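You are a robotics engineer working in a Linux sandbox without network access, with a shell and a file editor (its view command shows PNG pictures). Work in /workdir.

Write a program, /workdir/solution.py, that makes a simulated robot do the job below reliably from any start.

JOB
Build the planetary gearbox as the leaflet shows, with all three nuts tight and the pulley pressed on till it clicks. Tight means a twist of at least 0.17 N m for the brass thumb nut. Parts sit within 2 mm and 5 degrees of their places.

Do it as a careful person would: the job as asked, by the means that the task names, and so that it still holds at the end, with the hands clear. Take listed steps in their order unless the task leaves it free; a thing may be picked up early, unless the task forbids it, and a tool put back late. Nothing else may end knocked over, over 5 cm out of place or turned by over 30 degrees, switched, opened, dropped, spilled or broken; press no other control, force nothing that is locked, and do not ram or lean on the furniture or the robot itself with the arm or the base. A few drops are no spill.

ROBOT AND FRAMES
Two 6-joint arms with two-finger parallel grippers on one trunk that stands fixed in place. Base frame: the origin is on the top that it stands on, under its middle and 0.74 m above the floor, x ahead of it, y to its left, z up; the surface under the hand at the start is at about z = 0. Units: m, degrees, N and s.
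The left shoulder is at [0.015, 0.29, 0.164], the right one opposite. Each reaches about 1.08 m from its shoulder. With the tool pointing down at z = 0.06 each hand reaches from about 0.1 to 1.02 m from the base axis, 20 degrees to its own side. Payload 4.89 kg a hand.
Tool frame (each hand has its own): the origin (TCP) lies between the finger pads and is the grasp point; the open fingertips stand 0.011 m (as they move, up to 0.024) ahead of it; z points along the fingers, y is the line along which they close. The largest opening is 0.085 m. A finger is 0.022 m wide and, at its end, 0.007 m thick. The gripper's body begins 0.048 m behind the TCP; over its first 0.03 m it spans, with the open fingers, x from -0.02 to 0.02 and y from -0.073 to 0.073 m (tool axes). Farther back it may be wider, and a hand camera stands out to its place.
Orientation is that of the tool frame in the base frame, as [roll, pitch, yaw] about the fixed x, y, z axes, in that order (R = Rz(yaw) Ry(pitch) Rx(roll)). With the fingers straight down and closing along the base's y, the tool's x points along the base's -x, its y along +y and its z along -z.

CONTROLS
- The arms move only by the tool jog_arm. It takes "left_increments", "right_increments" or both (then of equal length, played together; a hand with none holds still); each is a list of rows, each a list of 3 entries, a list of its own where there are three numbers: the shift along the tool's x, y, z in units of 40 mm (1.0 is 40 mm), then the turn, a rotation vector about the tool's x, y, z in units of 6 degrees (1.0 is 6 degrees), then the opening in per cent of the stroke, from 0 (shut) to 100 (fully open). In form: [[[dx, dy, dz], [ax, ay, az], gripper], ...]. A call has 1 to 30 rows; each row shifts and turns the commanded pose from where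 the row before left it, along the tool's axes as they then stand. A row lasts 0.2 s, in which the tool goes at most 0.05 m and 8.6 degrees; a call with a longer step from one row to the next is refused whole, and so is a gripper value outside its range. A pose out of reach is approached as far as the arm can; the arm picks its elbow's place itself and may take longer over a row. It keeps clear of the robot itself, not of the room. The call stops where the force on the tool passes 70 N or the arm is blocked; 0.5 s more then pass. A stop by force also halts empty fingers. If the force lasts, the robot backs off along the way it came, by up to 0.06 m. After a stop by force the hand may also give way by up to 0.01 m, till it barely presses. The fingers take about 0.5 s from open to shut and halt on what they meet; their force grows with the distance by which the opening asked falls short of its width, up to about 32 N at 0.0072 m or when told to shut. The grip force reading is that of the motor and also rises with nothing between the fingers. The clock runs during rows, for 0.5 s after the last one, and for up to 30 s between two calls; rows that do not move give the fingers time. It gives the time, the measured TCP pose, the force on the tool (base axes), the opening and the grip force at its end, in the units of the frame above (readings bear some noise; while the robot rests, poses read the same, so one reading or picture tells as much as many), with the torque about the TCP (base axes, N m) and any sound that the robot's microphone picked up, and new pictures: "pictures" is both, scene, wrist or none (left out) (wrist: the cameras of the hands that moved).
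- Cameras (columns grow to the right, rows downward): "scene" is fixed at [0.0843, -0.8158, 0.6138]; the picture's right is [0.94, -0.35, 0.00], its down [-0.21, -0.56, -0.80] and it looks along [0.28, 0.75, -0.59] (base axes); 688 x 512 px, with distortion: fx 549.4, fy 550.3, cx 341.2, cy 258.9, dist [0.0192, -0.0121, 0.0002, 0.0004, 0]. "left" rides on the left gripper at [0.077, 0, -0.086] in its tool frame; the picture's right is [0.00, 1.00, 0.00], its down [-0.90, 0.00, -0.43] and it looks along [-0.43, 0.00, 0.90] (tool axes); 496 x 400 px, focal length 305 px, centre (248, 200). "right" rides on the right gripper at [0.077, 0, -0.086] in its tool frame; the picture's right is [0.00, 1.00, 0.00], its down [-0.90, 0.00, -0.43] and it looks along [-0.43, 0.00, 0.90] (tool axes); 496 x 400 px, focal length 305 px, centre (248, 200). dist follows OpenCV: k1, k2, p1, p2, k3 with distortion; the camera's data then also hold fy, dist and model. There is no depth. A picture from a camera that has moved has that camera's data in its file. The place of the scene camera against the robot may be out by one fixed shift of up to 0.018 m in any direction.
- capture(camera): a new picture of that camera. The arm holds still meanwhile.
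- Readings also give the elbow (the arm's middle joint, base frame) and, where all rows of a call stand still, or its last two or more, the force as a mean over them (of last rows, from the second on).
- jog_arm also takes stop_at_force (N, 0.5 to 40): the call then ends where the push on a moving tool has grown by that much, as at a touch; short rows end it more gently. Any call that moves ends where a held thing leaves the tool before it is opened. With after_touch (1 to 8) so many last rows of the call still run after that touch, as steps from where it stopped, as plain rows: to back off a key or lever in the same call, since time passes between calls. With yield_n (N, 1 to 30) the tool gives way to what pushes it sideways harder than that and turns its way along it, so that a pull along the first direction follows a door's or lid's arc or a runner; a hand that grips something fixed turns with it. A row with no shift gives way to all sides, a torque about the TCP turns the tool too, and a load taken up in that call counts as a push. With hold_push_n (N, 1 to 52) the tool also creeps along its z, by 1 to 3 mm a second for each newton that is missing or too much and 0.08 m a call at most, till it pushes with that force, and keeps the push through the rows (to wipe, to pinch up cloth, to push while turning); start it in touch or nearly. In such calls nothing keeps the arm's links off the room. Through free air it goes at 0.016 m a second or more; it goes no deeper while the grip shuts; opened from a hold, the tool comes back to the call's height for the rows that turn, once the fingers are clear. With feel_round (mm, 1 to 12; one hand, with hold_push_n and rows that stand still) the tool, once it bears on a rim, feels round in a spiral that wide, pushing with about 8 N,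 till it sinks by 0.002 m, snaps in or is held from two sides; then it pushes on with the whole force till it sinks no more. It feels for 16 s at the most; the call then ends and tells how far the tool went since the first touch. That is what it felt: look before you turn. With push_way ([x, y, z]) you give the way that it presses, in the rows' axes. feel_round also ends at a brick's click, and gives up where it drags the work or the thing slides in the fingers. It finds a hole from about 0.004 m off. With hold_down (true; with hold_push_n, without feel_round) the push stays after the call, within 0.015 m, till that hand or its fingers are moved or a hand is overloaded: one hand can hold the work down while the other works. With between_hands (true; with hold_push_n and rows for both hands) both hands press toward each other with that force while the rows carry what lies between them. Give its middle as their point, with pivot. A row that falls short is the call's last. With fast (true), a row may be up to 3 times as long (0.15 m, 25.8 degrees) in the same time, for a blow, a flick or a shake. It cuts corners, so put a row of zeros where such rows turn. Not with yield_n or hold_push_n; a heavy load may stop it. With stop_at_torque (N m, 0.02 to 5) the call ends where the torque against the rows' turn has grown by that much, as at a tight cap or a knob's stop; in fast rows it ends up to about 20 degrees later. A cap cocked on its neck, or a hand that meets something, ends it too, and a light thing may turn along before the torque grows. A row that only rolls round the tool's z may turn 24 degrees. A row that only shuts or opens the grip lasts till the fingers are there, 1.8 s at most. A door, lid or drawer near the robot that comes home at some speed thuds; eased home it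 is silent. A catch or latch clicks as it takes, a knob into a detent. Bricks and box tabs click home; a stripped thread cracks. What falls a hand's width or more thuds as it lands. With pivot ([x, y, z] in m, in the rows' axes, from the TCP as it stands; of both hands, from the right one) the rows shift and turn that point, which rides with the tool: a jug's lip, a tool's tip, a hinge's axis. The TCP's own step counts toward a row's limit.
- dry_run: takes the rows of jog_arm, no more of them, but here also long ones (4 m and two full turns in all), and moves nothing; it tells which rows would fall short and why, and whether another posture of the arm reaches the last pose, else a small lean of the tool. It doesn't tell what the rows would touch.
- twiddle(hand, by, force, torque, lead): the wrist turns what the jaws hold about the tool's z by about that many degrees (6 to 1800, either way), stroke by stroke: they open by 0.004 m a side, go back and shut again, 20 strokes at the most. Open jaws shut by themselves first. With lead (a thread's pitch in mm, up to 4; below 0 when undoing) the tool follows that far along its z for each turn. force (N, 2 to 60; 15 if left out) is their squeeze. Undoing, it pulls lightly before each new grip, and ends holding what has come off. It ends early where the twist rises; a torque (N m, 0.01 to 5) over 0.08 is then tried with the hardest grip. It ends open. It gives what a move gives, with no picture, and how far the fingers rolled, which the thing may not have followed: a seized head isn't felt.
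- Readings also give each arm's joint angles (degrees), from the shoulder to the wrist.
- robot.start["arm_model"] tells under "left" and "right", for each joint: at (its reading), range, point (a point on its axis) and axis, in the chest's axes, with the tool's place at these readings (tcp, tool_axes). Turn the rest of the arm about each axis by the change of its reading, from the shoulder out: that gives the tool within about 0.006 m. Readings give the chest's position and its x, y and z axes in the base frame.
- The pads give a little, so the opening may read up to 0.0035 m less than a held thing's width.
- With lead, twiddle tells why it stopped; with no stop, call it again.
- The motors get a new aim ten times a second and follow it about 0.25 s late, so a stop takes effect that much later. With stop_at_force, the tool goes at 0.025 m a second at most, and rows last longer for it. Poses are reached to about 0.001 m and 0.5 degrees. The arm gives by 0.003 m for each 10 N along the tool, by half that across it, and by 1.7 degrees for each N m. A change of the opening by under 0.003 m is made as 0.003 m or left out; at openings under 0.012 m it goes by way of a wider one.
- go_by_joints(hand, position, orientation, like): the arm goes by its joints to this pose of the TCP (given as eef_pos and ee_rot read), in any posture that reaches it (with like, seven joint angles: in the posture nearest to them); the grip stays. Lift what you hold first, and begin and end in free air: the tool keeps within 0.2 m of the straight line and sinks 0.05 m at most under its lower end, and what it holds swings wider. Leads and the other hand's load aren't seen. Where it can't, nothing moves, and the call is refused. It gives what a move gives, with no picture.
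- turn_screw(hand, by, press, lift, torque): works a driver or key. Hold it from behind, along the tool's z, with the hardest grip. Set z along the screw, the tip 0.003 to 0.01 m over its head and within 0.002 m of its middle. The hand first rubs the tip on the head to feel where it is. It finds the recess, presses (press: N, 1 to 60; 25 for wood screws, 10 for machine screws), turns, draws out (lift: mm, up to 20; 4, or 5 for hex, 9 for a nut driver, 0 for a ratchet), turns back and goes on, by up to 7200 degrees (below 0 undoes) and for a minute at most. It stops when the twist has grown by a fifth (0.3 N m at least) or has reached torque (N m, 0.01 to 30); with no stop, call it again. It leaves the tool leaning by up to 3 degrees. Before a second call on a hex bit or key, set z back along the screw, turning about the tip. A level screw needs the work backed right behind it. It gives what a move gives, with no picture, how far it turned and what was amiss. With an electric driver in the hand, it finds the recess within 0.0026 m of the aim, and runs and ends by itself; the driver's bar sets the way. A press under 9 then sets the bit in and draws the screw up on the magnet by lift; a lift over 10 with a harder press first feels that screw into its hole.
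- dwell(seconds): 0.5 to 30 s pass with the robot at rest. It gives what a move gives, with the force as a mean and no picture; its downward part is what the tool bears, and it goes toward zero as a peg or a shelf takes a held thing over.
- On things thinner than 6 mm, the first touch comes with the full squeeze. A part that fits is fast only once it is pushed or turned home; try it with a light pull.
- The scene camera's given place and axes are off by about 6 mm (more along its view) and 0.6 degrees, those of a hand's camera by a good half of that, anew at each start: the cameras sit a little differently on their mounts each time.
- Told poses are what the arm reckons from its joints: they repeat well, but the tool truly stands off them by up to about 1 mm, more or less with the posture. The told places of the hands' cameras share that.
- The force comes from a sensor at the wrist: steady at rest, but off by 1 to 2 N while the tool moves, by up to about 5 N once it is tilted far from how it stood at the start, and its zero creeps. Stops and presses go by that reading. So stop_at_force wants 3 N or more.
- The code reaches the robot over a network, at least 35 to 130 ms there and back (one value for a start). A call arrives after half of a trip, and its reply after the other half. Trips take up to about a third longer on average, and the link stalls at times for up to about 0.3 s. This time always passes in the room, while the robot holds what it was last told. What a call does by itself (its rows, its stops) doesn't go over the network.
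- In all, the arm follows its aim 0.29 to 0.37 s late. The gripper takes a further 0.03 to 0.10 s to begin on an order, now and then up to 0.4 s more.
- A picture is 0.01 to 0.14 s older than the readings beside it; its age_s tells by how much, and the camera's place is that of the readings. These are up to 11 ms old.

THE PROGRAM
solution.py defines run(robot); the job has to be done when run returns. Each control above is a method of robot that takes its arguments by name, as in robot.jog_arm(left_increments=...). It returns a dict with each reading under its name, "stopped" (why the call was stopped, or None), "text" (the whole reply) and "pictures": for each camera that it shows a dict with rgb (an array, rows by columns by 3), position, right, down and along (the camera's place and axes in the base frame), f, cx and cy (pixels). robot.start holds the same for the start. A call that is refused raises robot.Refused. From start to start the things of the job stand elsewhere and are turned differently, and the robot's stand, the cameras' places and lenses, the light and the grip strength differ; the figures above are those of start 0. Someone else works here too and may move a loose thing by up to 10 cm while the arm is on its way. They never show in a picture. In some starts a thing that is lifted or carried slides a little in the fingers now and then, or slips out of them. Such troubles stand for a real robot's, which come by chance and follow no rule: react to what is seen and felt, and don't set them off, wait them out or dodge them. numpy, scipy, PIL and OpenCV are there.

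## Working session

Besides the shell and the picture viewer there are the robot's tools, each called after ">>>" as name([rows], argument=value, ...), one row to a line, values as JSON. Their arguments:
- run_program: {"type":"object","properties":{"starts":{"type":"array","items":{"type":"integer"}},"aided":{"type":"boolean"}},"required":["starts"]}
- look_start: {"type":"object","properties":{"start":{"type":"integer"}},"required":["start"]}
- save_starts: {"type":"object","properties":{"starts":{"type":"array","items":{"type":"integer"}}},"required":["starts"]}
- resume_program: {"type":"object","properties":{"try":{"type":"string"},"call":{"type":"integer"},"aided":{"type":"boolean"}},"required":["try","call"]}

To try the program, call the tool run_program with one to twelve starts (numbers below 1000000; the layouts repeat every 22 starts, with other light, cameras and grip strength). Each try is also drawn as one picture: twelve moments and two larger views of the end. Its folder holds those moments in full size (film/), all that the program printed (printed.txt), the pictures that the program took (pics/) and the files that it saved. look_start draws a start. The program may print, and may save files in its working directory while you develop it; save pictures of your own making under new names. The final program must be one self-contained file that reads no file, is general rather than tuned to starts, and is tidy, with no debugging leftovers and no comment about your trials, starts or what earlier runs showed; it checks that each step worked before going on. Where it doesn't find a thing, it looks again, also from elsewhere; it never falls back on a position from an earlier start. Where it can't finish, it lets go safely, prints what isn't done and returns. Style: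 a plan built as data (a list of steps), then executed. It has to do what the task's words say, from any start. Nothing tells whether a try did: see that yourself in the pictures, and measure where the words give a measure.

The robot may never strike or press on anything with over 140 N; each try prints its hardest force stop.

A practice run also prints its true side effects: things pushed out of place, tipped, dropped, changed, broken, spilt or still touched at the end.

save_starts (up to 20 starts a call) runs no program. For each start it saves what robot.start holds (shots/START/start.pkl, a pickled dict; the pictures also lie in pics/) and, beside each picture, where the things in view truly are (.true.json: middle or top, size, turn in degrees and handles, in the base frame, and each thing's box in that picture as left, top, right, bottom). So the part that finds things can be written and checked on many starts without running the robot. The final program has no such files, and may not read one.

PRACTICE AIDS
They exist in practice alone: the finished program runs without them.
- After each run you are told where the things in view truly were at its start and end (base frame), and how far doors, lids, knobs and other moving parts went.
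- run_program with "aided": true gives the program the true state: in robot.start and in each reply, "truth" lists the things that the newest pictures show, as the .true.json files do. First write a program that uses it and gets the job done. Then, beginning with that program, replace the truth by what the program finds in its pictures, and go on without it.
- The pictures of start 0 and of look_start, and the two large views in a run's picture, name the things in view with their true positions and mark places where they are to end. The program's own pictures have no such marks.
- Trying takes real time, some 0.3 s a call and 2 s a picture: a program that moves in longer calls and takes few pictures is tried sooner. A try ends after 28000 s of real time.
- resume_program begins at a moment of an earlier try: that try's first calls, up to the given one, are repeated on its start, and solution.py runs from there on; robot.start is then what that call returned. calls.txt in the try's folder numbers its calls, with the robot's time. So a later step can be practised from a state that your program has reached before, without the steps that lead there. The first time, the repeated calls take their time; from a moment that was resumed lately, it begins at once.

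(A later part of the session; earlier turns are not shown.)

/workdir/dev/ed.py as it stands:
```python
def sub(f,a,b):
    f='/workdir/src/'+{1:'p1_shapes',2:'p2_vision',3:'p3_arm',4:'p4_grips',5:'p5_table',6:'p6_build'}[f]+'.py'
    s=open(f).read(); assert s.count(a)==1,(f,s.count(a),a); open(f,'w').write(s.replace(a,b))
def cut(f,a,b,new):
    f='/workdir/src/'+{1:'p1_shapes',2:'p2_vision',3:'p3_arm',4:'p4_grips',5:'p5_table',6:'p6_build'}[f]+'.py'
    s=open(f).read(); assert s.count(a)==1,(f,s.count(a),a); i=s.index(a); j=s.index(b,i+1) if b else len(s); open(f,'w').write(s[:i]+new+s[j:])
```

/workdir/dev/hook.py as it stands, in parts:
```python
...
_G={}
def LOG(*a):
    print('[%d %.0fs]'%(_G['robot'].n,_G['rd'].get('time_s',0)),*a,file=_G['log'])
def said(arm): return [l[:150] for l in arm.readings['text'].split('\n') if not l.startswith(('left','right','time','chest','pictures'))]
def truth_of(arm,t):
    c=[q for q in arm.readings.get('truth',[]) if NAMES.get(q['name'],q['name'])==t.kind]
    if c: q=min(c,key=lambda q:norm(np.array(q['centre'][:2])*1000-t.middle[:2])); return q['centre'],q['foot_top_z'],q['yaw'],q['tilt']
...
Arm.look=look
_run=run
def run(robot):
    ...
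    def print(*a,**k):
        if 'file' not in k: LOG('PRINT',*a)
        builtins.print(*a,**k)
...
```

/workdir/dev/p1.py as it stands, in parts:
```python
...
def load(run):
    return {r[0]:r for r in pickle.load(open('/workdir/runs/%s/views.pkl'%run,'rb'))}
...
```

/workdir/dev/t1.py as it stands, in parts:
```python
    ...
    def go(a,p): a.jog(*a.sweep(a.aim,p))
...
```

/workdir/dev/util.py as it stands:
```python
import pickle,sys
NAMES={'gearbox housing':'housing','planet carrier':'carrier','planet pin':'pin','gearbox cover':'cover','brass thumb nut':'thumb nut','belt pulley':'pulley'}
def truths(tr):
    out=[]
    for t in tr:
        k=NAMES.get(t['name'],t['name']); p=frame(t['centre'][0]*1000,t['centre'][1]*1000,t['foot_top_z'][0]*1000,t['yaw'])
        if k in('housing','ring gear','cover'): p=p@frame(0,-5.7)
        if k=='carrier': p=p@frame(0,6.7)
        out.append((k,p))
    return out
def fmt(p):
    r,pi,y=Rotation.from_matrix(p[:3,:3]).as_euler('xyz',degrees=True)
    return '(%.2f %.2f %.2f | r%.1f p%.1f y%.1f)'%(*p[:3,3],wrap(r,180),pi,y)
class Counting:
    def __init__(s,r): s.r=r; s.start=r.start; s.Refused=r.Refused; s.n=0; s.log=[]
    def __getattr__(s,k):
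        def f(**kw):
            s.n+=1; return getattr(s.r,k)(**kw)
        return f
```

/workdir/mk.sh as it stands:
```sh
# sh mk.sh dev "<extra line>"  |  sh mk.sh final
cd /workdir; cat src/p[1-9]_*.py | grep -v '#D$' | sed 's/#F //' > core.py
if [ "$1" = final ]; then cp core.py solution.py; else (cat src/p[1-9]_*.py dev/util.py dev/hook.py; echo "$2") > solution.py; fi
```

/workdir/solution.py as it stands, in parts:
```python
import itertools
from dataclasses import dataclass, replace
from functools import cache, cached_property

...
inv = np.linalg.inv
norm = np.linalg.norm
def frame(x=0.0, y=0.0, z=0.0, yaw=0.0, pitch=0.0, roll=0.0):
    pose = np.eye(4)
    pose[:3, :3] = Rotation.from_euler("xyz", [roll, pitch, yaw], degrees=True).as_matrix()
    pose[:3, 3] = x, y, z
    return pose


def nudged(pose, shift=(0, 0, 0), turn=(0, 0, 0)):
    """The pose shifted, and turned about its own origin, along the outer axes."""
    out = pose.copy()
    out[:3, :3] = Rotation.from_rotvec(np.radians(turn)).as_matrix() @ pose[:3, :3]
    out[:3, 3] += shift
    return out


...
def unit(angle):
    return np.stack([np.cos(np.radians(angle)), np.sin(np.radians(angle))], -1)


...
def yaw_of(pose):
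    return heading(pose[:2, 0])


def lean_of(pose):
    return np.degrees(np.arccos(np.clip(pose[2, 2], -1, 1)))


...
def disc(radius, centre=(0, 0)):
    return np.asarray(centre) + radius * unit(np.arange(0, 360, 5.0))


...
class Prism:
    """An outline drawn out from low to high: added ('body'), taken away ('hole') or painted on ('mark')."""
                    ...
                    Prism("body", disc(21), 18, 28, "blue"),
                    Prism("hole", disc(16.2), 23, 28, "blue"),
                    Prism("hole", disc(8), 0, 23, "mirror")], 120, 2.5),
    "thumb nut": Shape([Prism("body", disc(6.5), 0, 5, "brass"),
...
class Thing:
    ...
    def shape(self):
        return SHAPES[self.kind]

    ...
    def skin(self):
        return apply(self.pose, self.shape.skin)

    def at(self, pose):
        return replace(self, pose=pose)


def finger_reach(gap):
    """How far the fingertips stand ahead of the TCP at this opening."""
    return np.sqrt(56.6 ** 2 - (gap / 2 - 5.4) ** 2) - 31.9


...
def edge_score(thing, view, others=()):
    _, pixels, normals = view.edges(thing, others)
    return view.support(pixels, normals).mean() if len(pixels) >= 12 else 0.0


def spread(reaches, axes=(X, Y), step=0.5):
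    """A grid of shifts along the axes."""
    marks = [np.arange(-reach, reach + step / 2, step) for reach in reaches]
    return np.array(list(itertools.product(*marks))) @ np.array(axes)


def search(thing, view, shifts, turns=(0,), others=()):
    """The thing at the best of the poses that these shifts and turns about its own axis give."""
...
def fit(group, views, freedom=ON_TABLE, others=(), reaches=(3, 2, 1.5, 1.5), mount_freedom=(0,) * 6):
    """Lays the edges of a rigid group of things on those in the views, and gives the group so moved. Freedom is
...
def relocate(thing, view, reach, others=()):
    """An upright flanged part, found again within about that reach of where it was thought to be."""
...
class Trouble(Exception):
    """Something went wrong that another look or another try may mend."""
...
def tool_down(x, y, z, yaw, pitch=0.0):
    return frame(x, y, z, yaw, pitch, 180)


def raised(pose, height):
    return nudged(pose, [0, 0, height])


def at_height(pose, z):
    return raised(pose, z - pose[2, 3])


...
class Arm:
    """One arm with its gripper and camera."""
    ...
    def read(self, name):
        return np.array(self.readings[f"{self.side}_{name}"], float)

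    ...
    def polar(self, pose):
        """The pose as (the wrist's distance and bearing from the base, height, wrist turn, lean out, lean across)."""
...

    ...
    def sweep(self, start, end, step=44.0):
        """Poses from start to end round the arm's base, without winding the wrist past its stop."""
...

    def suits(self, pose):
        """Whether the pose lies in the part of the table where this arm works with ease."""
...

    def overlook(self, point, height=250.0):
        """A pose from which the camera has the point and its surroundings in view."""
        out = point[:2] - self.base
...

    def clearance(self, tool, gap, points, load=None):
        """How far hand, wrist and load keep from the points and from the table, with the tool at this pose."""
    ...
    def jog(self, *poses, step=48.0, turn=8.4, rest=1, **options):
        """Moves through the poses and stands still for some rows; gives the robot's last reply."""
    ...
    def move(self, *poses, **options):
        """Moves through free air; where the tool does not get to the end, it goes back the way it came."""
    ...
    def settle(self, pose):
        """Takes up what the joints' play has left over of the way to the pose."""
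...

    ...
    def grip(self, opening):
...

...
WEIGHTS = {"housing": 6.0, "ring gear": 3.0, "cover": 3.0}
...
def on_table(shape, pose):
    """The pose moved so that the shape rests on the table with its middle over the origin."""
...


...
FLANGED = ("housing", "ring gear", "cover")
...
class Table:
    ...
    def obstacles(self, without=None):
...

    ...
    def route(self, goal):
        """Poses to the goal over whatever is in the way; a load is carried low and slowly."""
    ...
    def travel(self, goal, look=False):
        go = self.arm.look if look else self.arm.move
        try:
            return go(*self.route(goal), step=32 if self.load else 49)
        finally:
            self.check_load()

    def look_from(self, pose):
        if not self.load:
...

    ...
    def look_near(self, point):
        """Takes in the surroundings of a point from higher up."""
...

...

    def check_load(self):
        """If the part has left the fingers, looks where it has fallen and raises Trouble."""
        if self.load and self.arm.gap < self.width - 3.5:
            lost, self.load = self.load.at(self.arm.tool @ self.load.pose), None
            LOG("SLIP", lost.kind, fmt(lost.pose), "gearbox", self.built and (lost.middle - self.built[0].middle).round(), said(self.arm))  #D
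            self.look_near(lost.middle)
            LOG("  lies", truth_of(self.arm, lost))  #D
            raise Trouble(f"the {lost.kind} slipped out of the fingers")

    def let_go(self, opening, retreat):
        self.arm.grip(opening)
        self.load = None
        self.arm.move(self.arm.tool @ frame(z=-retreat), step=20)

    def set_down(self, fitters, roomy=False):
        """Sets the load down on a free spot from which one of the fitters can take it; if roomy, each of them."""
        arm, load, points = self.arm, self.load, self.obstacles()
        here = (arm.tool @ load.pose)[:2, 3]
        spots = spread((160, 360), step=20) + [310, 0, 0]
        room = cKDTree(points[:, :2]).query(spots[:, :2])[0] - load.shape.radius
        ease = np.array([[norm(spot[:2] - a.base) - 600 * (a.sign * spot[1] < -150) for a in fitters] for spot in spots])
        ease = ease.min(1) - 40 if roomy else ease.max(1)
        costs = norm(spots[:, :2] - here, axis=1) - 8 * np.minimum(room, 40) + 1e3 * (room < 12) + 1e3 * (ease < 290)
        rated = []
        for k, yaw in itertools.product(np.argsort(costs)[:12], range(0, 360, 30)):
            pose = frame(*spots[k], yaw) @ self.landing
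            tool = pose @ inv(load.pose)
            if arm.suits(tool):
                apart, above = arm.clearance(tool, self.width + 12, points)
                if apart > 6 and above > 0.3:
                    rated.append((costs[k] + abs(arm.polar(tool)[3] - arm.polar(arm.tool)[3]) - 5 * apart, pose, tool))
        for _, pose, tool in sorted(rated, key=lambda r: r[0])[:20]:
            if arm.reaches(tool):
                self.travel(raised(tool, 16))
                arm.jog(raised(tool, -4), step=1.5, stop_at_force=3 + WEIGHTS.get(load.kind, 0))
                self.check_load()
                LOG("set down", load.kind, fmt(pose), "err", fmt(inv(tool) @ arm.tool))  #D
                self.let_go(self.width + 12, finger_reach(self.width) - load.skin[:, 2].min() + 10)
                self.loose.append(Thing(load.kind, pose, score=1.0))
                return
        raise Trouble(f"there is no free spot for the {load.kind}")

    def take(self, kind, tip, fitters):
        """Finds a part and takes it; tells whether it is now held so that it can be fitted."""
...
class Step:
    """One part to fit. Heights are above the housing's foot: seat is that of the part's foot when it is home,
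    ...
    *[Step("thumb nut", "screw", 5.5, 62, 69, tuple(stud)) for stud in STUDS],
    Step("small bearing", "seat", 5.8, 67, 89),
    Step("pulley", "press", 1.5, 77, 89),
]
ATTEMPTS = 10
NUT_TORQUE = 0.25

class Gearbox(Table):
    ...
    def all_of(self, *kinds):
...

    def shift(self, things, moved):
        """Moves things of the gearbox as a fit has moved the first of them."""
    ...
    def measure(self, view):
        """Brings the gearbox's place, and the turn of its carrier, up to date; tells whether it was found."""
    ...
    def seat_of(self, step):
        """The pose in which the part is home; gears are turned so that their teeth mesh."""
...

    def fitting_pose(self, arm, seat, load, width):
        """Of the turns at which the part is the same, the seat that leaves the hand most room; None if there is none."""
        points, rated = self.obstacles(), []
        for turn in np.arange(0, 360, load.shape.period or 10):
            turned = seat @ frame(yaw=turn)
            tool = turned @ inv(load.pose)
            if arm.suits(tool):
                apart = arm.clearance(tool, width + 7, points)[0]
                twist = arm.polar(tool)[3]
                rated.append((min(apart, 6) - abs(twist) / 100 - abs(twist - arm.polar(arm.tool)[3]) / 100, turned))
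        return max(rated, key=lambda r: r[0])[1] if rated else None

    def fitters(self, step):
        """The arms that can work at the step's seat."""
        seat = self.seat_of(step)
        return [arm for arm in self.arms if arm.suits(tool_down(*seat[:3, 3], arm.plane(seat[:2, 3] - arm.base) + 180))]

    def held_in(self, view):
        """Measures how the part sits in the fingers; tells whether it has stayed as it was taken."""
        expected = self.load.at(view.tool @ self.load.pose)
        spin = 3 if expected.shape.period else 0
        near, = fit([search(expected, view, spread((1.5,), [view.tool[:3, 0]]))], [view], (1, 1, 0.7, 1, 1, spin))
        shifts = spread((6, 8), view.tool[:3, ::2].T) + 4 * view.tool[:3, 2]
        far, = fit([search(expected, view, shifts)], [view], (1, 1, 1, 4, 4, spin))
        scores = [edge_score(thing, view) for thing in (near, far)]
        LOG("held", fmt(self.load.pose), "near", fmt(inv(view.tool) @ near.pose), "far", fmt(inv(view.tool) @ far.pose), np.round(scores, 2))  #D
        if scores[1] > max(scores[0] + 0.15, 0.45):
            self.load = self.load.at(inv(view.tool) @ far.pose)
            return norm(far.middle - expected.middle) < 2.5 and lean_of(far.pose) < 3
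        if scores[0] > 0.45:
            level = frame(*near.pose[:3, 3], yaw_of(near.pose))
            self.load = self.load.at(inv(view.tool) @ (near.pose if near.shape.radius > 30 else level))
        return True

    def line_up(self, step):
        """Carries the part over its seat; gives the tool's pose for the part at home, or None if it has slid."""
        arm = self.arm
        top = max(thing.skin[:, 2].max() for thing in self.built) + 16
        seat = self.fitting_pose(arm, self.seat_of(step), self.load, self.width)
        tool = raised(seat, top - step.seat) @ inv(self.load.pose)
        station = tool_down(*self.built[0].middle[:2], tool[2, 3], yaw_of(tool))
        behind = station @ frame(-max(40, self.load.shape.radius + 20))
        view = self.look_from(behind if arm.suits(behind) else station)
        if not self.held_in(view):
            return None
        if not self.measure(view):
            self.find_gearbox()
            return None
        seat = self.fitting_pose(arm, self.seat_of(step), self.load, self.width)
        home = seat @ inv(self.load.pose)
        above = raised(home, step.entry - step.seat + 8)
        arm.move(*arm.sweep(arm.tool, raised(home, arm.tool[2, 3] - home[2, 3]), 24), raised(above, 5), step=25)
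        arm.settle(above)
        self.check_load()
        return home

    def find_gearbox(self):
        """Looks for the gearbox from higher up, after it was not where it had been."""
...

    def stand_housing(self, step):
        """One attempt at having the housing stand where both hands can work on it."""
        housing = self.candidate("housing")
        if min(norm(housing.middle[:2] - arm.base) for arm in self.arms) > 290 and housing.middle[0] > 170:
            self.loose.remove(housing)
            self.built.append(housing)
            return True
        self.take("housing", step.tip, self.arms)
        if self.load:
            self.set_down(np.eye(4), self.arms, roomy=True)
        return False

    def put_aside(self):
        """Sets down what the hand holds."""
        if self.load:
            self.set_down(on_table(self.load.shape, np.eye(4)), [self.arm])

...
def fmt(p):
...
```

```bash
cd /workdir/dev && python - <<'E'
from ed import *
sub(1,'Prism("hole", disc(16.2), 23, 28, "blue"),\n                    Prism("hole", disc(8), 0, 23, "mirror")','Prism("hole", disc(16.2), 22, 28, "blue"),\n                    Prism("hole", disc(8), 0, 22, "mirror")')
sub(6,'''    Step("small bearing", "seat", 5.8, 67, 89),
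    Step("pulley", "press", 1.5, 77, 89),''','''    Step("small bearing", "seat", 6.0, 66, 89),
    Step("pulley", "press", 2.0, 76, 89),''')
sub(6,"ATTEMPTS = 10\nNUT_TORQUE = 0.25","ATTEMPTS = 12\nNUT_TORQUE = 0.25\nHOME_WITHIN = 1.5")
cut(6,'    def held_in(','    def stand_housing(','''    def held_in(self, view):
        """Measures how the part sits in the fingers; tells whether it is still straight and firmly held."""
        tool, expected = view.tool, self.load.at(view.tool @ self.load.pose)
        wide, spin = float(expected.shape.radius > 30), 3 * bool(expected.shape.period)
        across, _, down = tool[:3, :3].T
        pads = tool @ frame(z=finger_reach(self.width) - 4)

        def slid(swing, play):
            swung = expected.at(pads @ frame(pitch=swing) @ inv(pads) @ expected.pose)
            return search(swung, view, spread((play, 5), (across, down)) + 5 * down)

        def score(thing):
            return edge_score(thing, view)

        best, = fit([search(expected, view, spread((1.5,), [across]))], [view], (1, 1, wide, wide, wide, spin))
        other, = fit([slid(0, 1)], [view], (0.5, 0.5, 1, 1, 1, spin))
        if max(score(best), score(other)) < 0.5:
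            other, = fit([max((slid(swing, 3) for swing in range(-45, 46, 3)), key=score)], [view], (1, 1, 1, 2, 2, spin))
        LOG("held", fmt(self.load.pose), "best", fmt(inv(tool) @ best.pose), "other", fmt(inv(tool) @ other.pose), np.round([score(best), score(other)], 2), truth_of(self.arm, expected), expected.middle.round(1))  #D
        if score(other) > max(score(best) + 0.1, 0.42):
            self.load = self.load.at(inv(tool) @ other.pose)
            return norm(other.middle - expected.middle) < 2 and lean_of(other.pose) < 2
        if score(best) > 0.42:
            self.load = self.load.at(inv(tool) @ best.pose)
        return True

    def line_up(self, step):
        """Takes a look from beside the gearbox and brings the part over its seat. Gives the tool's pose for the
        part at home, or None if the part has to be taken anew."""
        arm, radius = self.arm, self.load.shape.radius
        top = max(thing.skin[:, 2].max() for thing in self.built) + 16
        tool = at_height(self.fitting_pose(step), top) @ inv(self.load.pose)
        over = tool_down(*self.built[0].middle[:2], tool[2, 3], yaw_of(tool))
        stations = [over @ frame(*-min(60 + radius, 82) * unit(a)) for a in ((0,) if radius > 30 else range(-75, 76, 25))]
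        view = self.look_from(min(filter(arm.suits, stations), key=lambda s: norm((s - arm.tool)[:2, 3]), default=over))
        if not self.held_in(view):
            return None
        if not self.measure(view):
            self.find_gearbox()
            self.travel(at_height(self.fitting_pose(step), top) @ inv(self.load.pose))
        home = self.fitting_pose(step) @ inv(self.load.pose)
        above = raised(home, step.entry - step.seat + 5)
        with self.watching_load():
            arm.move(*arm.sweep(arm.tool, at_height(home, arm.tool[2, 3]), 26), raised(above, 6), above, step=27)
            arm.settle(above)
        return home

    def find_gearbox(self):
        """Looks for the gearbox from higher up, after it was not where it had been."""
        top = self.all_of(*FLANGED)[-1]
        view = self.look_from(self.arm.overlook(top.middle))
        found = relocate(top, view, 110)
        if found.score > 0.35:
            self.shift([top] + [thing for thing in self.built if thing is not top], found)
        if not self.measure(view):
            raise Trouble("the gearbox is not to be seen")

    def lower(self, home):
        """Lowers the part till it bears; gives how far the tool then stands above home."""
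        arm = self.arm
        with self.watching_load():
            arm.jog(at_height(arm.tool, home[2, 3] - 2.5), step=1.6, rest=2, stop_at_force=5)
        LOG("lowered", fmt(inv(home) @ arm.tool), arm.read("wrist_force"))  #D
        return arm.tool[2, 3] - home[2, 3]

    def rub(self, radius, push):
        """Leads the part round a small circle under a light push, and rocks it about its axis."""
        arm, period = self.arm, self.load.shape.period
        axis, rock = arm.tool @ self.load.pose, period and min(180 / period, period / 3)
        circle = [nudged(axis, [*radius * unit(a), 0], rock * unit(a)[1] * Z) for a in range(0, 450, 45)]
        with self.watching_load():
            arm.jog(*[pose @ inv(self.load.pose) for pose in (*circle, axis)], rest=2, hold_push_n=push)
        LOG("rubbed", radius, fmt(inv(axis) @ arm.tool @ self.load.pose), arm.read("wrist_force"))  #D

    def work_in(self, home):
        """Lowers the part to its home, and feels for the way in where it catches; tells whether it got there."""
        fruitless, left = 0, self.lower(home)
        while left > HOME_WITHIN and fruitless < 3:
            if fruitless < 2:
                self.rub(*((0.7, 6), (1.4, 10))[fruitless])
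            else:
                self.arm.jog(rest=3, hold_push_n=10, feel_round=3)
                LOG("felt", fmt(inv(home) @ self.arm.tool), said(self.arm))  #D
            before, left = left, self.lower(home)
            fruitless = 0 if before - left > HOME_WITHIN else fruitless + 1
        return left <= HOME_WITHIN

    def seat(self, step, home):
        return self.work_in(home)

    def screw(self, step, home):
        """Runs the nut down its stud and tightens it; if it binds on the way, takes it off again."""
        arm = self.arm
        if not self.work_in(raised(home, step.entry - step.seat - 1.2)):
            return False
        turned = 0.0
        while turned < 5000:
            reply = self.twiddle(1800, lead=1.0, torque=NUT_TORQUE)
            turned += max(abs(reply.get("fingers rolled", 1000)), 300)
            LOG("twiddled", fmt(inv(home) @ arm.tool), said(arm), {k: v for k, v in reply.items() if k[:4] not in ("left", "righ", "text", "ches", "trut")})  #D
            if "twist" in reply["text"]:
                if arm.tool[2, 3] - home[2, 3] < 2:
                    return True
                break
            arm.move(at_height(arm.tool, max(home[2, 3], arm.tool[2, 3])))
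        self.twiddle(-1800, lead=-1.0)
        arm.grip(0)
        return False

    def twiddle(self, degrees, **options):
        with self.watching_load():
            reply = self.arm.call("twiddle", hand=self.arm.side, by=degrees, force=15, **options)
        self.arm.opening = self.arm.gap
        return reply

    def press(self, step, home):
        """Presses the pulley onto the shaft till it clicks."""
        arm = self.arm
        if not self.work_in(raised(home, 2)):
            return False
        with self.watching_load():
            reply = arm.jog(rest=10, hold_push_n=35)
        LOG("pressed", fmt(inv(home) @ arm.tool), arm.read("wrist_force"), said(arm))  #D
        if "click" not in reply["text"]:
            top = raised(home, self.load.shape.height - step.tip + 1)
            self.let_go(self.width + 7, 25)
            arm.grip(0)
            arm.jog(top, step=2, stop_at_force=5)
            arm.jog(rest=10, hold_push_n=45)
            LOG("pressed from above", fmt(inv(top) @ arm.tool), arm.read("wrist_force"), said(arm))  #D
        return True

    def confirm(self, placed):
        """Looks whether the part sits in its seat; if so, it stays a part of the gearbox."""
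        arm, others = self.arm, list(self.built)
        self.built.append(placed)
        middle = self.built[0].middle
        twist = arm.polar(arm.tool)[3]
        for turn in (0, 70 * np.sign(twist), 140 * np.sign(twist)):
            station = tool_down(*middle[:2], max(placed.skin[:, 2].max(), 50) + 75, yaw_of(arm.tool) - turn) @ frame(-25)
            view = self.look_from(station)
            self.measure(view)
            seen, = fit([placed], [view], (1, 1, 1.5, 1, 1, 5 * bool(placed.shape.period)), others)
            LOG("placed", fmt(inv(placed.pose) @ seen.pose), round(edge_score(seen, view, others), 2), truth_of(arm, placed))  #D
            if edge_score(seen, view, others) > 0.42 and norm(seen.middle - placed.middle) < 2.2:
                return True
        self.built.pop()
        return False

    def fit_part(self, step):
        """One attempt at a step; tells whether the part is now home."""
        if not self.take(step.kind, step.tip, self.fitters(step)):
            return False
        for _ in range(2):
            home = self.line_up(step)
            if home is None:
                break
            placed = self.load.at(home @ self.load.pose)
            if getattr(self, step.action)(step, home):
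                self.let_go(max(self.width + 7, self.arm.opening), placed.shape.height - step.tip + 10)
                return self.confirm(placed)
            with self.watching_load():
                self.arm.move(at_height(self.arm.tool, home[2, 3] + step.entry - step.seat + 10), step=4)
        return False

''')
cut(6,'    def fitting_pose(','    def fitters(','''    def fitting_pose(self, step):
        """Of the turns at which the part is the same, the seat that leaves the hand most room."""
        arm, seat, points, rated = self.arm, self.seat_of(step), self.obstacles(), []
        for turn in np.arange(0, 360, self.load.shape.period or 10):
            turned = seat @ frame(yaw=turn)
            tool = turned @ inv(self.load.pose)
            if arm.suits(tool):
                apart, twist = arm.clearance(tool, self.width + 7, points)[0], arm.polar(tool)[3]
                rated.append((min(apart, 6) - abs(twist) / 100 - abs(twist - arm.polar(arm.tool)[3]) / 50, turned))
        if not rated:
            raise Trouble(f"the {step.kind} cannot be fitted the way it is held")
        return max(rated, key=lambda r: r[0])[1]

''')
sub(6,"self.set_down(np.eye(4), self.arms, roomy=True)","self.set_down(self.arms, roomy=True)")
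sub(6,"self.set_down(on_table(self.load.shape, np.eye(4)), [self.arm])","self.set_down([self.arm])")
cut(5,'    def check_load(','    def let_go(','''    @contextmanager
    def watching_load(self):
        """If the part has left the fingers in the enclosed moves, looks where it has fallen and raises Trouble."""
        try:
            yield
        finally:
            if self.load and self.arm.gap < self.width - 3.5:
                lost, self.load = self.load.at(self.arm.tool @ self.load.pose), None
                LOG("SLIP", lost.kind, fmt(lost.pose), "gearbox", self.built and (lost.middle - self.built[0].middle).round(), said(self.arm))  #D
                self.look_near(lost.middle)
                LOG("  lies", truth_of(self.arm, lost))  #D
                raise Trouble(f"the {lost.kind} slipped out of the fingers")

''')
sub(5,'''        try:
            return go(*self.route(goal), step=32 if self.load else 49)
        finally:
            self.check_load()
''','''        with self.watching_load():
            return go(*self.route(goal), step=32 if self.load else 49)
''')
sub(5,'''                arm.jog(raised(tool, -4), step=1.5, stop_at_force=3 + WEIGHTS.get(load.kind, 0))
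                self.check_load()
''','''                with self.watching_load():
                    arm.jog(raised(tool, -4), step=1.8, stop_at_force=3 + WEIGHTS.get(load.kind, 0))
''')
sub(1,"import itertools\n","import itertools\nfrom contextlib import contextmanager\n")
E
cd .. && python - <<'E'
s=open('dev/hook.py').read()
s=s.replace("print('[%d %.0fs]'%(_G['robot'].n,_G['rd'].get('time_s',0))","print('[%d %.0fs %.0fr]'%(_G['robot'].n,_G['rd'].get('time_s',0),time.time()-_T0)").replace("_G={}","_G={}; _T0=time.time()")
s=s.replace("_run=run","""_call=Arm.call
def call(self,c,**k):
    r=_call(self,c,**k); x=[l for l in said(self) if 'changed by as much' not in l and c!='twiddle']
    if x: LOG('   said',x)
    return r
Arm.call=call
_run=run""")
open('dev/hook.py','w').write(s)
E
sh mk.sh dev "SKIP=(13,14)"; python -m pyflakes solution.py 2>/dev/null | head; python -c "import solution"
```

```text
(no output)
```

```bash
cd /workdir/dev && python - <<'E'
from ed import *
sub(6,'''        twist = arm.polar(arm.tool)[3]
        for turn in (0, 70 * np.sign(twist), 140 * np.sign(twist)):
            station = tool_down(*middle[:2], max(placed.skin[:, 2].max(), 50) + 75, yaw_of(arm.tool) - turn) @ frame(-25)
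''','''        for yaw in yaw_of(arm.tool) - np.copysign([0, 70, 140], arm.polar(arm.tool)[3]):
            station = tool_down(*middle[:2], max(placed.skin[:, 2].max(), 50) + 75, yaw) @ frame(-25)
''')
E
cd ..; sh mk.sh dev "SKIP=(13,14)"; python -c "import solution"
```

```text
(no output)
```

>>> run_program(starts=[8,3,17,2], aided=true)

```text
start 8: the program ran to its end; ended at 222 s after 55 calls; force stops 0; side effects: none; picture: runs/015_start8/film.png
truly, at the start (base frame, m): gearbox housing middle [0.113, 0.229, 0.034], turned 86.0 degrees; large bearing middle [0.232, 0.016, 0.006], turned -143.0 degrees; planet carrier middle [0.207, 0.103, 0.021], turned 17.0 degrees; planet pin middle [0.482, 0.235, 0.015], turned -107.0 degrees; planet gear middle [0.373, 0.09, 0.011], turned 30.0 degrees; planet pin middle [0.337, 0.289, 0.015], turned 68.0 degrees; planet gear middle [0.373, 0.196, 0.011], turned -70.0 degrees; planet pin middle [0.113, 0.121, 0.015], turned 52.0 degrees; planet gear middle [0.372, -0.067, 0.011], turned 102.0 degrees; ring gear middle [0.112, -0.106, 0.007], turned -79.0 degrees; sun gear middle [0.465, -0.09, 0.03], turned 8.0 degrees; gearbox cover middle [0.443, -0.403, 0.014], turned -172.0 degrees; small bearing middle [0.237, -0.186, 0.005], turned -111.0 degrees; brass thumb nut middle [0.295, -0.017, 0.007], turned 109.0 degrees; brass thumb nut middle [0.313, -0.182, 0.007], turned 32.0 degrees; brass thumb nut middle [0.312, -0.132, 0.007], turned -63.0 degrees
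truly, at the end (base frame, m): gearbox housing middle [0.113, 0.229, 0.034], turned 86.0 degrees; large bearing middle [0.232, 0.016, 0.006], turned -143.0 degrees; planet carrier middle [0.207, 0.103, 0.021], turned 17.0 degrees; planet pin middle [0.482, 0.235, 0.015], turned -107.0 degrees; planet gear middle [0.373, 0.09, 0.011], turned 30.0 degrees; planet pin middle [0.337, 0.289, 0.015], turned 68.0 degrees; planet gear middle [0.373, 0.196, 0.011], turned -70.0 degrees; planet pin middle [0.113, 0.121, 0.015], turned 52.0 degrees; planet gear middle [0.372, -0.067, 0.011], turned 102.0 degrees; ring gear middle [0.112, -0.106, 0.007], turned -79.0 degrees; sun gear middle [0.465, -0.09, 0.03], turned 8.0 degrees; gearbox cover middle [0.443, -0.403, 0.014], turned -172.0 degrees; small bearing middle [0.237, -0.186, 0.005], turned -111.0 degrees; brass thumb nut middle [0.295, -0.017, 0.007], turned 109.0 degrees; brass thumb nut middle [0.313, -0.182, 0.007], turned 32.0 degrees; brass thumb nut middle [0.312, -0.132, 0.007], turned -63.0 degrees
Stopped: the left hand's camera could not be calibrated. Not done: housing, large bearing, carrier, pin, pin, pin, ring gear, planet gear, planet gear, planet gear, sun gear, cover, thumb nut, small bearing, pulley.

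start 3: the program ran to its end; ended at 307 s after 79 calls; force stops 0; side effects: none; picture: runs/015_start3/film.png
truly, at the start (base frame, m): gearbox housing middle [0.319, -0.041, 0.034], turned -176.0 degrees; large bearing middle [0.174, 0.192, 0.006], turned 47.0 degrees; planet carrier middle [0.253, 0.101, 0.016], turned -139.0 degrees; planet pin middle [0.472, 0.129, 0.015], turned -130.0 degrees; planet gear middle [0.496, 0.275, 0.011], turned 121.0 degrees; planet pin middle [0.473, -0.051, 0.015], turned -4.0 degrees; planet gear middle [0.372, 0.357, 0.011], turned -74.0 degrees; planet pin middle [0.379, 0.292, 0.015], turned -179.0 degrees; planet gear middle [0.211, 0.34, 0.011], turned 13.0 degrees; ring gear middle [0.364, -0.215, 0.007], turned -94.0 degrees; sun gear middle [0.379, 0.06, 0.03], turned -18.0 degrees; gearbox cover middle [0.29, -0.429, 0.014], turned -143.0 degrees; small bearing middle [0.112, -0.123, 0.005], turned -20.0 degrees; brass thumb nut middle [0.383, 0.187, 0.007], turned 133.0 degrees; brass thumb nut middle [0.058, -0.263, 0.007], turned -9.0 degrees; brass thumb nut middle [0.435, -0.125, 0.007], turned -55.0 degrees
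truly, at the end (base frame, m): gearbox housing middle [0.319, -0.041, 0.034], turned -176.0 degrees; large bearing middle [0.318, -0.036, 0.014], turned 51.0 degrees; planet carrier middle [0.318, -0.029, 0.022], turned -175.0 degrees; planet pin middle [0.472, 0.129, 0.015], turned -130.0 degrees; planet gear middle [0.496, 0.275, 0.011], turned 121.0 degrees; planet pin middle [0.473, -0.051, 0.015], turned -4.0 degrees; planet gear middle [0.372, 0.357, 0.011], turned -74.0 degrees; planet pin middle [0.379, 0.292, 0.015], turned -179.0 degrees; ring gear middle [0.364, -0.215, 0.007], turned -94.0 degrees; sun gear middle [0.379, 0.06, 0.03], turned -18.0 degrees; gearbox cover middle [0.29, -0.429, 0.014], turned -143.0 degrees; small bearing middle [0.112, -0.123, 0.005], turned -20.0 degrees; brass thumb nut middle [0.383, 0.187, 0.007], turned 133.0 degrees; brass thumb nut middle [0.058, -0.263, 0.007], turned -9.0 degrees; brass thumb nut middle [0.435, -0.125, 0.007], turned -55.0 degrees; belt pulley middle [0.18, -0.035, 0.008], turned 109.0 degrees
Stopped: no carrier is to be seen. Not done: carrier, pin, pin, pin, ring gear, planet gear, planet gear, planet gear, sun gear, cover, thumb nut, small bearing, pulley.

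start 17: the program ran to its end; ended at 305 s after 77 calls; force stops 0; side effects: none; picture: runs/015_start17/film.png
truly, at the start (base frame, m): gearbox housing middle [0.259, 0.051, 0.034], turned -91.0 degrees; large bearing middle [0.13, -0.045, 0.006], turned -62.0 degrees; planet carrier middle [0.047, 0.086, 0.021], turned -1.0 degrees; planet pin middle [0.175, 0.078, 0.015], turned 137.0 degrees; planet gear middle [0.162, 0.132, 0.011], turned -30.0 degrees; planet pin middle [0.507, 0.397, 0.015], turned -118.0 degrees; planet gear middle [0.421, 0.339, 0.011], turned -94.0 degrees; planet pin middle [0.376, -0.038, 0.015], turned 116.0 degrees; planet gear middle [0.416, 0.235, 0.011], turned 66.0 degrees; ring gear middle [0.387, -0.129, 0.007], turned -172.0 degrees; sun gear middle [0.208, -0.123, 0.03], turned 77.0 degrees; gearbox cover middle [0.475, -0.289, 0.014], turned 137.0 degrees; small bearing middle [0.178, -0.237, 0.005], turned 142.0 degrees; brass thumb nut middle [0.436, 0.123, 0.007], turned -42.0 degrees; brass thumb nut middle [0.366, 0.056, 0.007], turned -95.0 degrees; brass thumb nut middle [0.211, -0.049, 0.007], turned 3.0 degrees
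truly, at the end (base frame, m): gearbox housing middle [0.259, 0.051, 0.034], turned -91.0 degrees; large bearing middle [0.253, 0.051, 0.014], turned -10.0 degrees; planet carrier middle [0.257, 0.045, 0.022], turned 29.0 degrees; planet pin middle [0.175, 0.078, 0.015], turned 137.0 degrees; planet gear middle [0.162, 0.132, 0.011], turned -30.0 degrees; planet pin middle [0.507, 0.397, 0.015], turned -118.0 degrees; planet gear middle [0.421, 0.339, 0.011], turned -94.0 degrees; planet pin middle [0.376, -0.038, 0.015], turned 116.0 degrees; planet gear middle [0.416, 0.235, 0.011], turned 66.0 degrees; ring gear middle [0.387, -0.129, 0.007], turned -172.0 degrees; sun gear middle [0.208, -0.123, 0.03], turned 77.0 degrees; gearbox cover middle [0.475, -0.289, 0.014], turned 137.0 degrees; small bearing middle [0.178, -0.237, 0.005], turned 142.0 degrees; brass thumb nut middle [0.436, 0.123, 0.007], turned -42.0 degrees; brass thumb nut middle [0.366, 0.056, 0.007], turned -95.0 degrees; brass thumb nut middle [0.211, -0.049, 0.007], turned 3.0 degrees
Stopped: no carrier is to be seen. Not done: carrier, pin, pin, pin, ring gear, planet gear, planet gear, planet gear, sun gear, cover, thumb nut, small bearing, pulley.

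start 2: the program ran to its end; ended at 308 s after 86 calls; force stops 0; side effects: none; picture: runs/015_start2/film.png
truly, at the start (base frame, m): gearbox housing middle [0.301, -0.03, 0.034], turned -90.0 degrees; large bearing middle [0.202, 0.043, 0.006], turned 5.0 degrees; planet carrier middle [0.13, 0.128, 0.021], turned 51.0 degrees; planet pin middle [0.386, -0.069, 0.015], turned -99.0 degrees; planet gear middle [0.459, 0.012, 0.011], turned 50.0 degrees; planet pin middle [0.404, -0.034, 0.015], turned -177.0 degrees; planet gear middle [0.395, 0.133, 0.011], turned 94.0 degrees; planet pin middle [0.24, 0.268, 0.015], turned -39.0 degrees; planet gear middle [0.399, 0.255, 0.011], turned 115.0 degrees; ring gear middle [0.346, -0.173, 0.007], turned 107.0 degrees; sun gear middle [0.101, -0.092, 0.03], turned -10.0 degrees; gearbox cover middle [0.298, -0.36, 0.014], turned 165.0 degrees; small bearing middle [0.224, -0.136, 0.005], turned -1.0 degrees; brass thumb nut middle [0.169, -0.01, 0.007], turned -167.0 degrees; brass thumb nut middle [0.172, -0.297, 0.007], turned 120.0 degrees; brass thumb nut middle [0.149, -0.121, 0.007], turned 127.0 degrees
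truly, at the end (base frame, m): gearbox housing middle [0.301, -0.03, 0.034], turned -90.0 degrees; large bearing middle [0.295, -0.03, 0.014], turned 38.0 degrees; planet carrier middle [0.298, -0.036, 0.022], turned 30.0 degrees; planet pin middle [0.386, -0.069, 0.015], turned -99.0 degrees; planet gear middle [0.459, 0.012, 0.011], turned 50.0 degrees; planet pin middle [0.404, -0.034, 0.015], turned -177.0 degrees; planet gear middle [0.395, 0.133, 0.011], turned 94.0 degrees; planet pin middle [0.24, 0.268, 0.015], turned -39.0 degrees; planet gear middle [0.399, 0.255, 0.011], turned 115.0 degrees; ring gear middle [0.346, -0.173, 0.007], turned 107.0 degrees; sun gear middle [0.101, -0.092, 0.03], turned -10.0 degrees; gearbox cover middle [0.298, -0.36, 0.014], turned 165.0 degrees; small bearing middle [0.224, -0.136, 0.005], turned -1.0 degrees; brass thumb nut middle [0.169, -0.01, 0.007], turned -167.0 degrees; brass thumb nut middle [0.149, -0.121, 0.007], turned 127.0 degrees; belt pulley middle [0.459, -0.148, 0.008], turned 16.0 degrees
large bearing: the large bearing slipped out of the fingers; trying again
Stopped: no carrier is to be seen. Not done: carrier, pin, pin, pin, ring gear, planet gear, planet gear, planet gear, sun gear, cover, thumb nut, small bearing, pulley.
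```

```bash
cd /workdir && ls runs | tail -8 && wc -l src/*.py dev/hook.py dev/util.py && cat mk.sh
```

```text
013_start17
013_start2
013_start5
014_start1
015_start17
015_start2
015_start3
015_start8
  276 src/p1_shapes.py
  365 src/p2_vision.py
  171 src/p3_arm.py
  111 src/p4_grips.py
  267 src/p5_table.py
  329 src/p6_build.py
   44 dev/hook.py
   19 dev/util.py
 1582 total
# sh mk.sh dev "<extra line>"  |  sh mk.sh final
cd /workdir; cat src/p[1-9]_*.py | grep -v '#D$' | sed 's/#F //' > core.py
if [ "$1" = final ]; then cp core.py solution.py; else (cat src/p[1-9]_*.py dev/util.py dev/hook.py; echo "$2") > solution.py; fi
```

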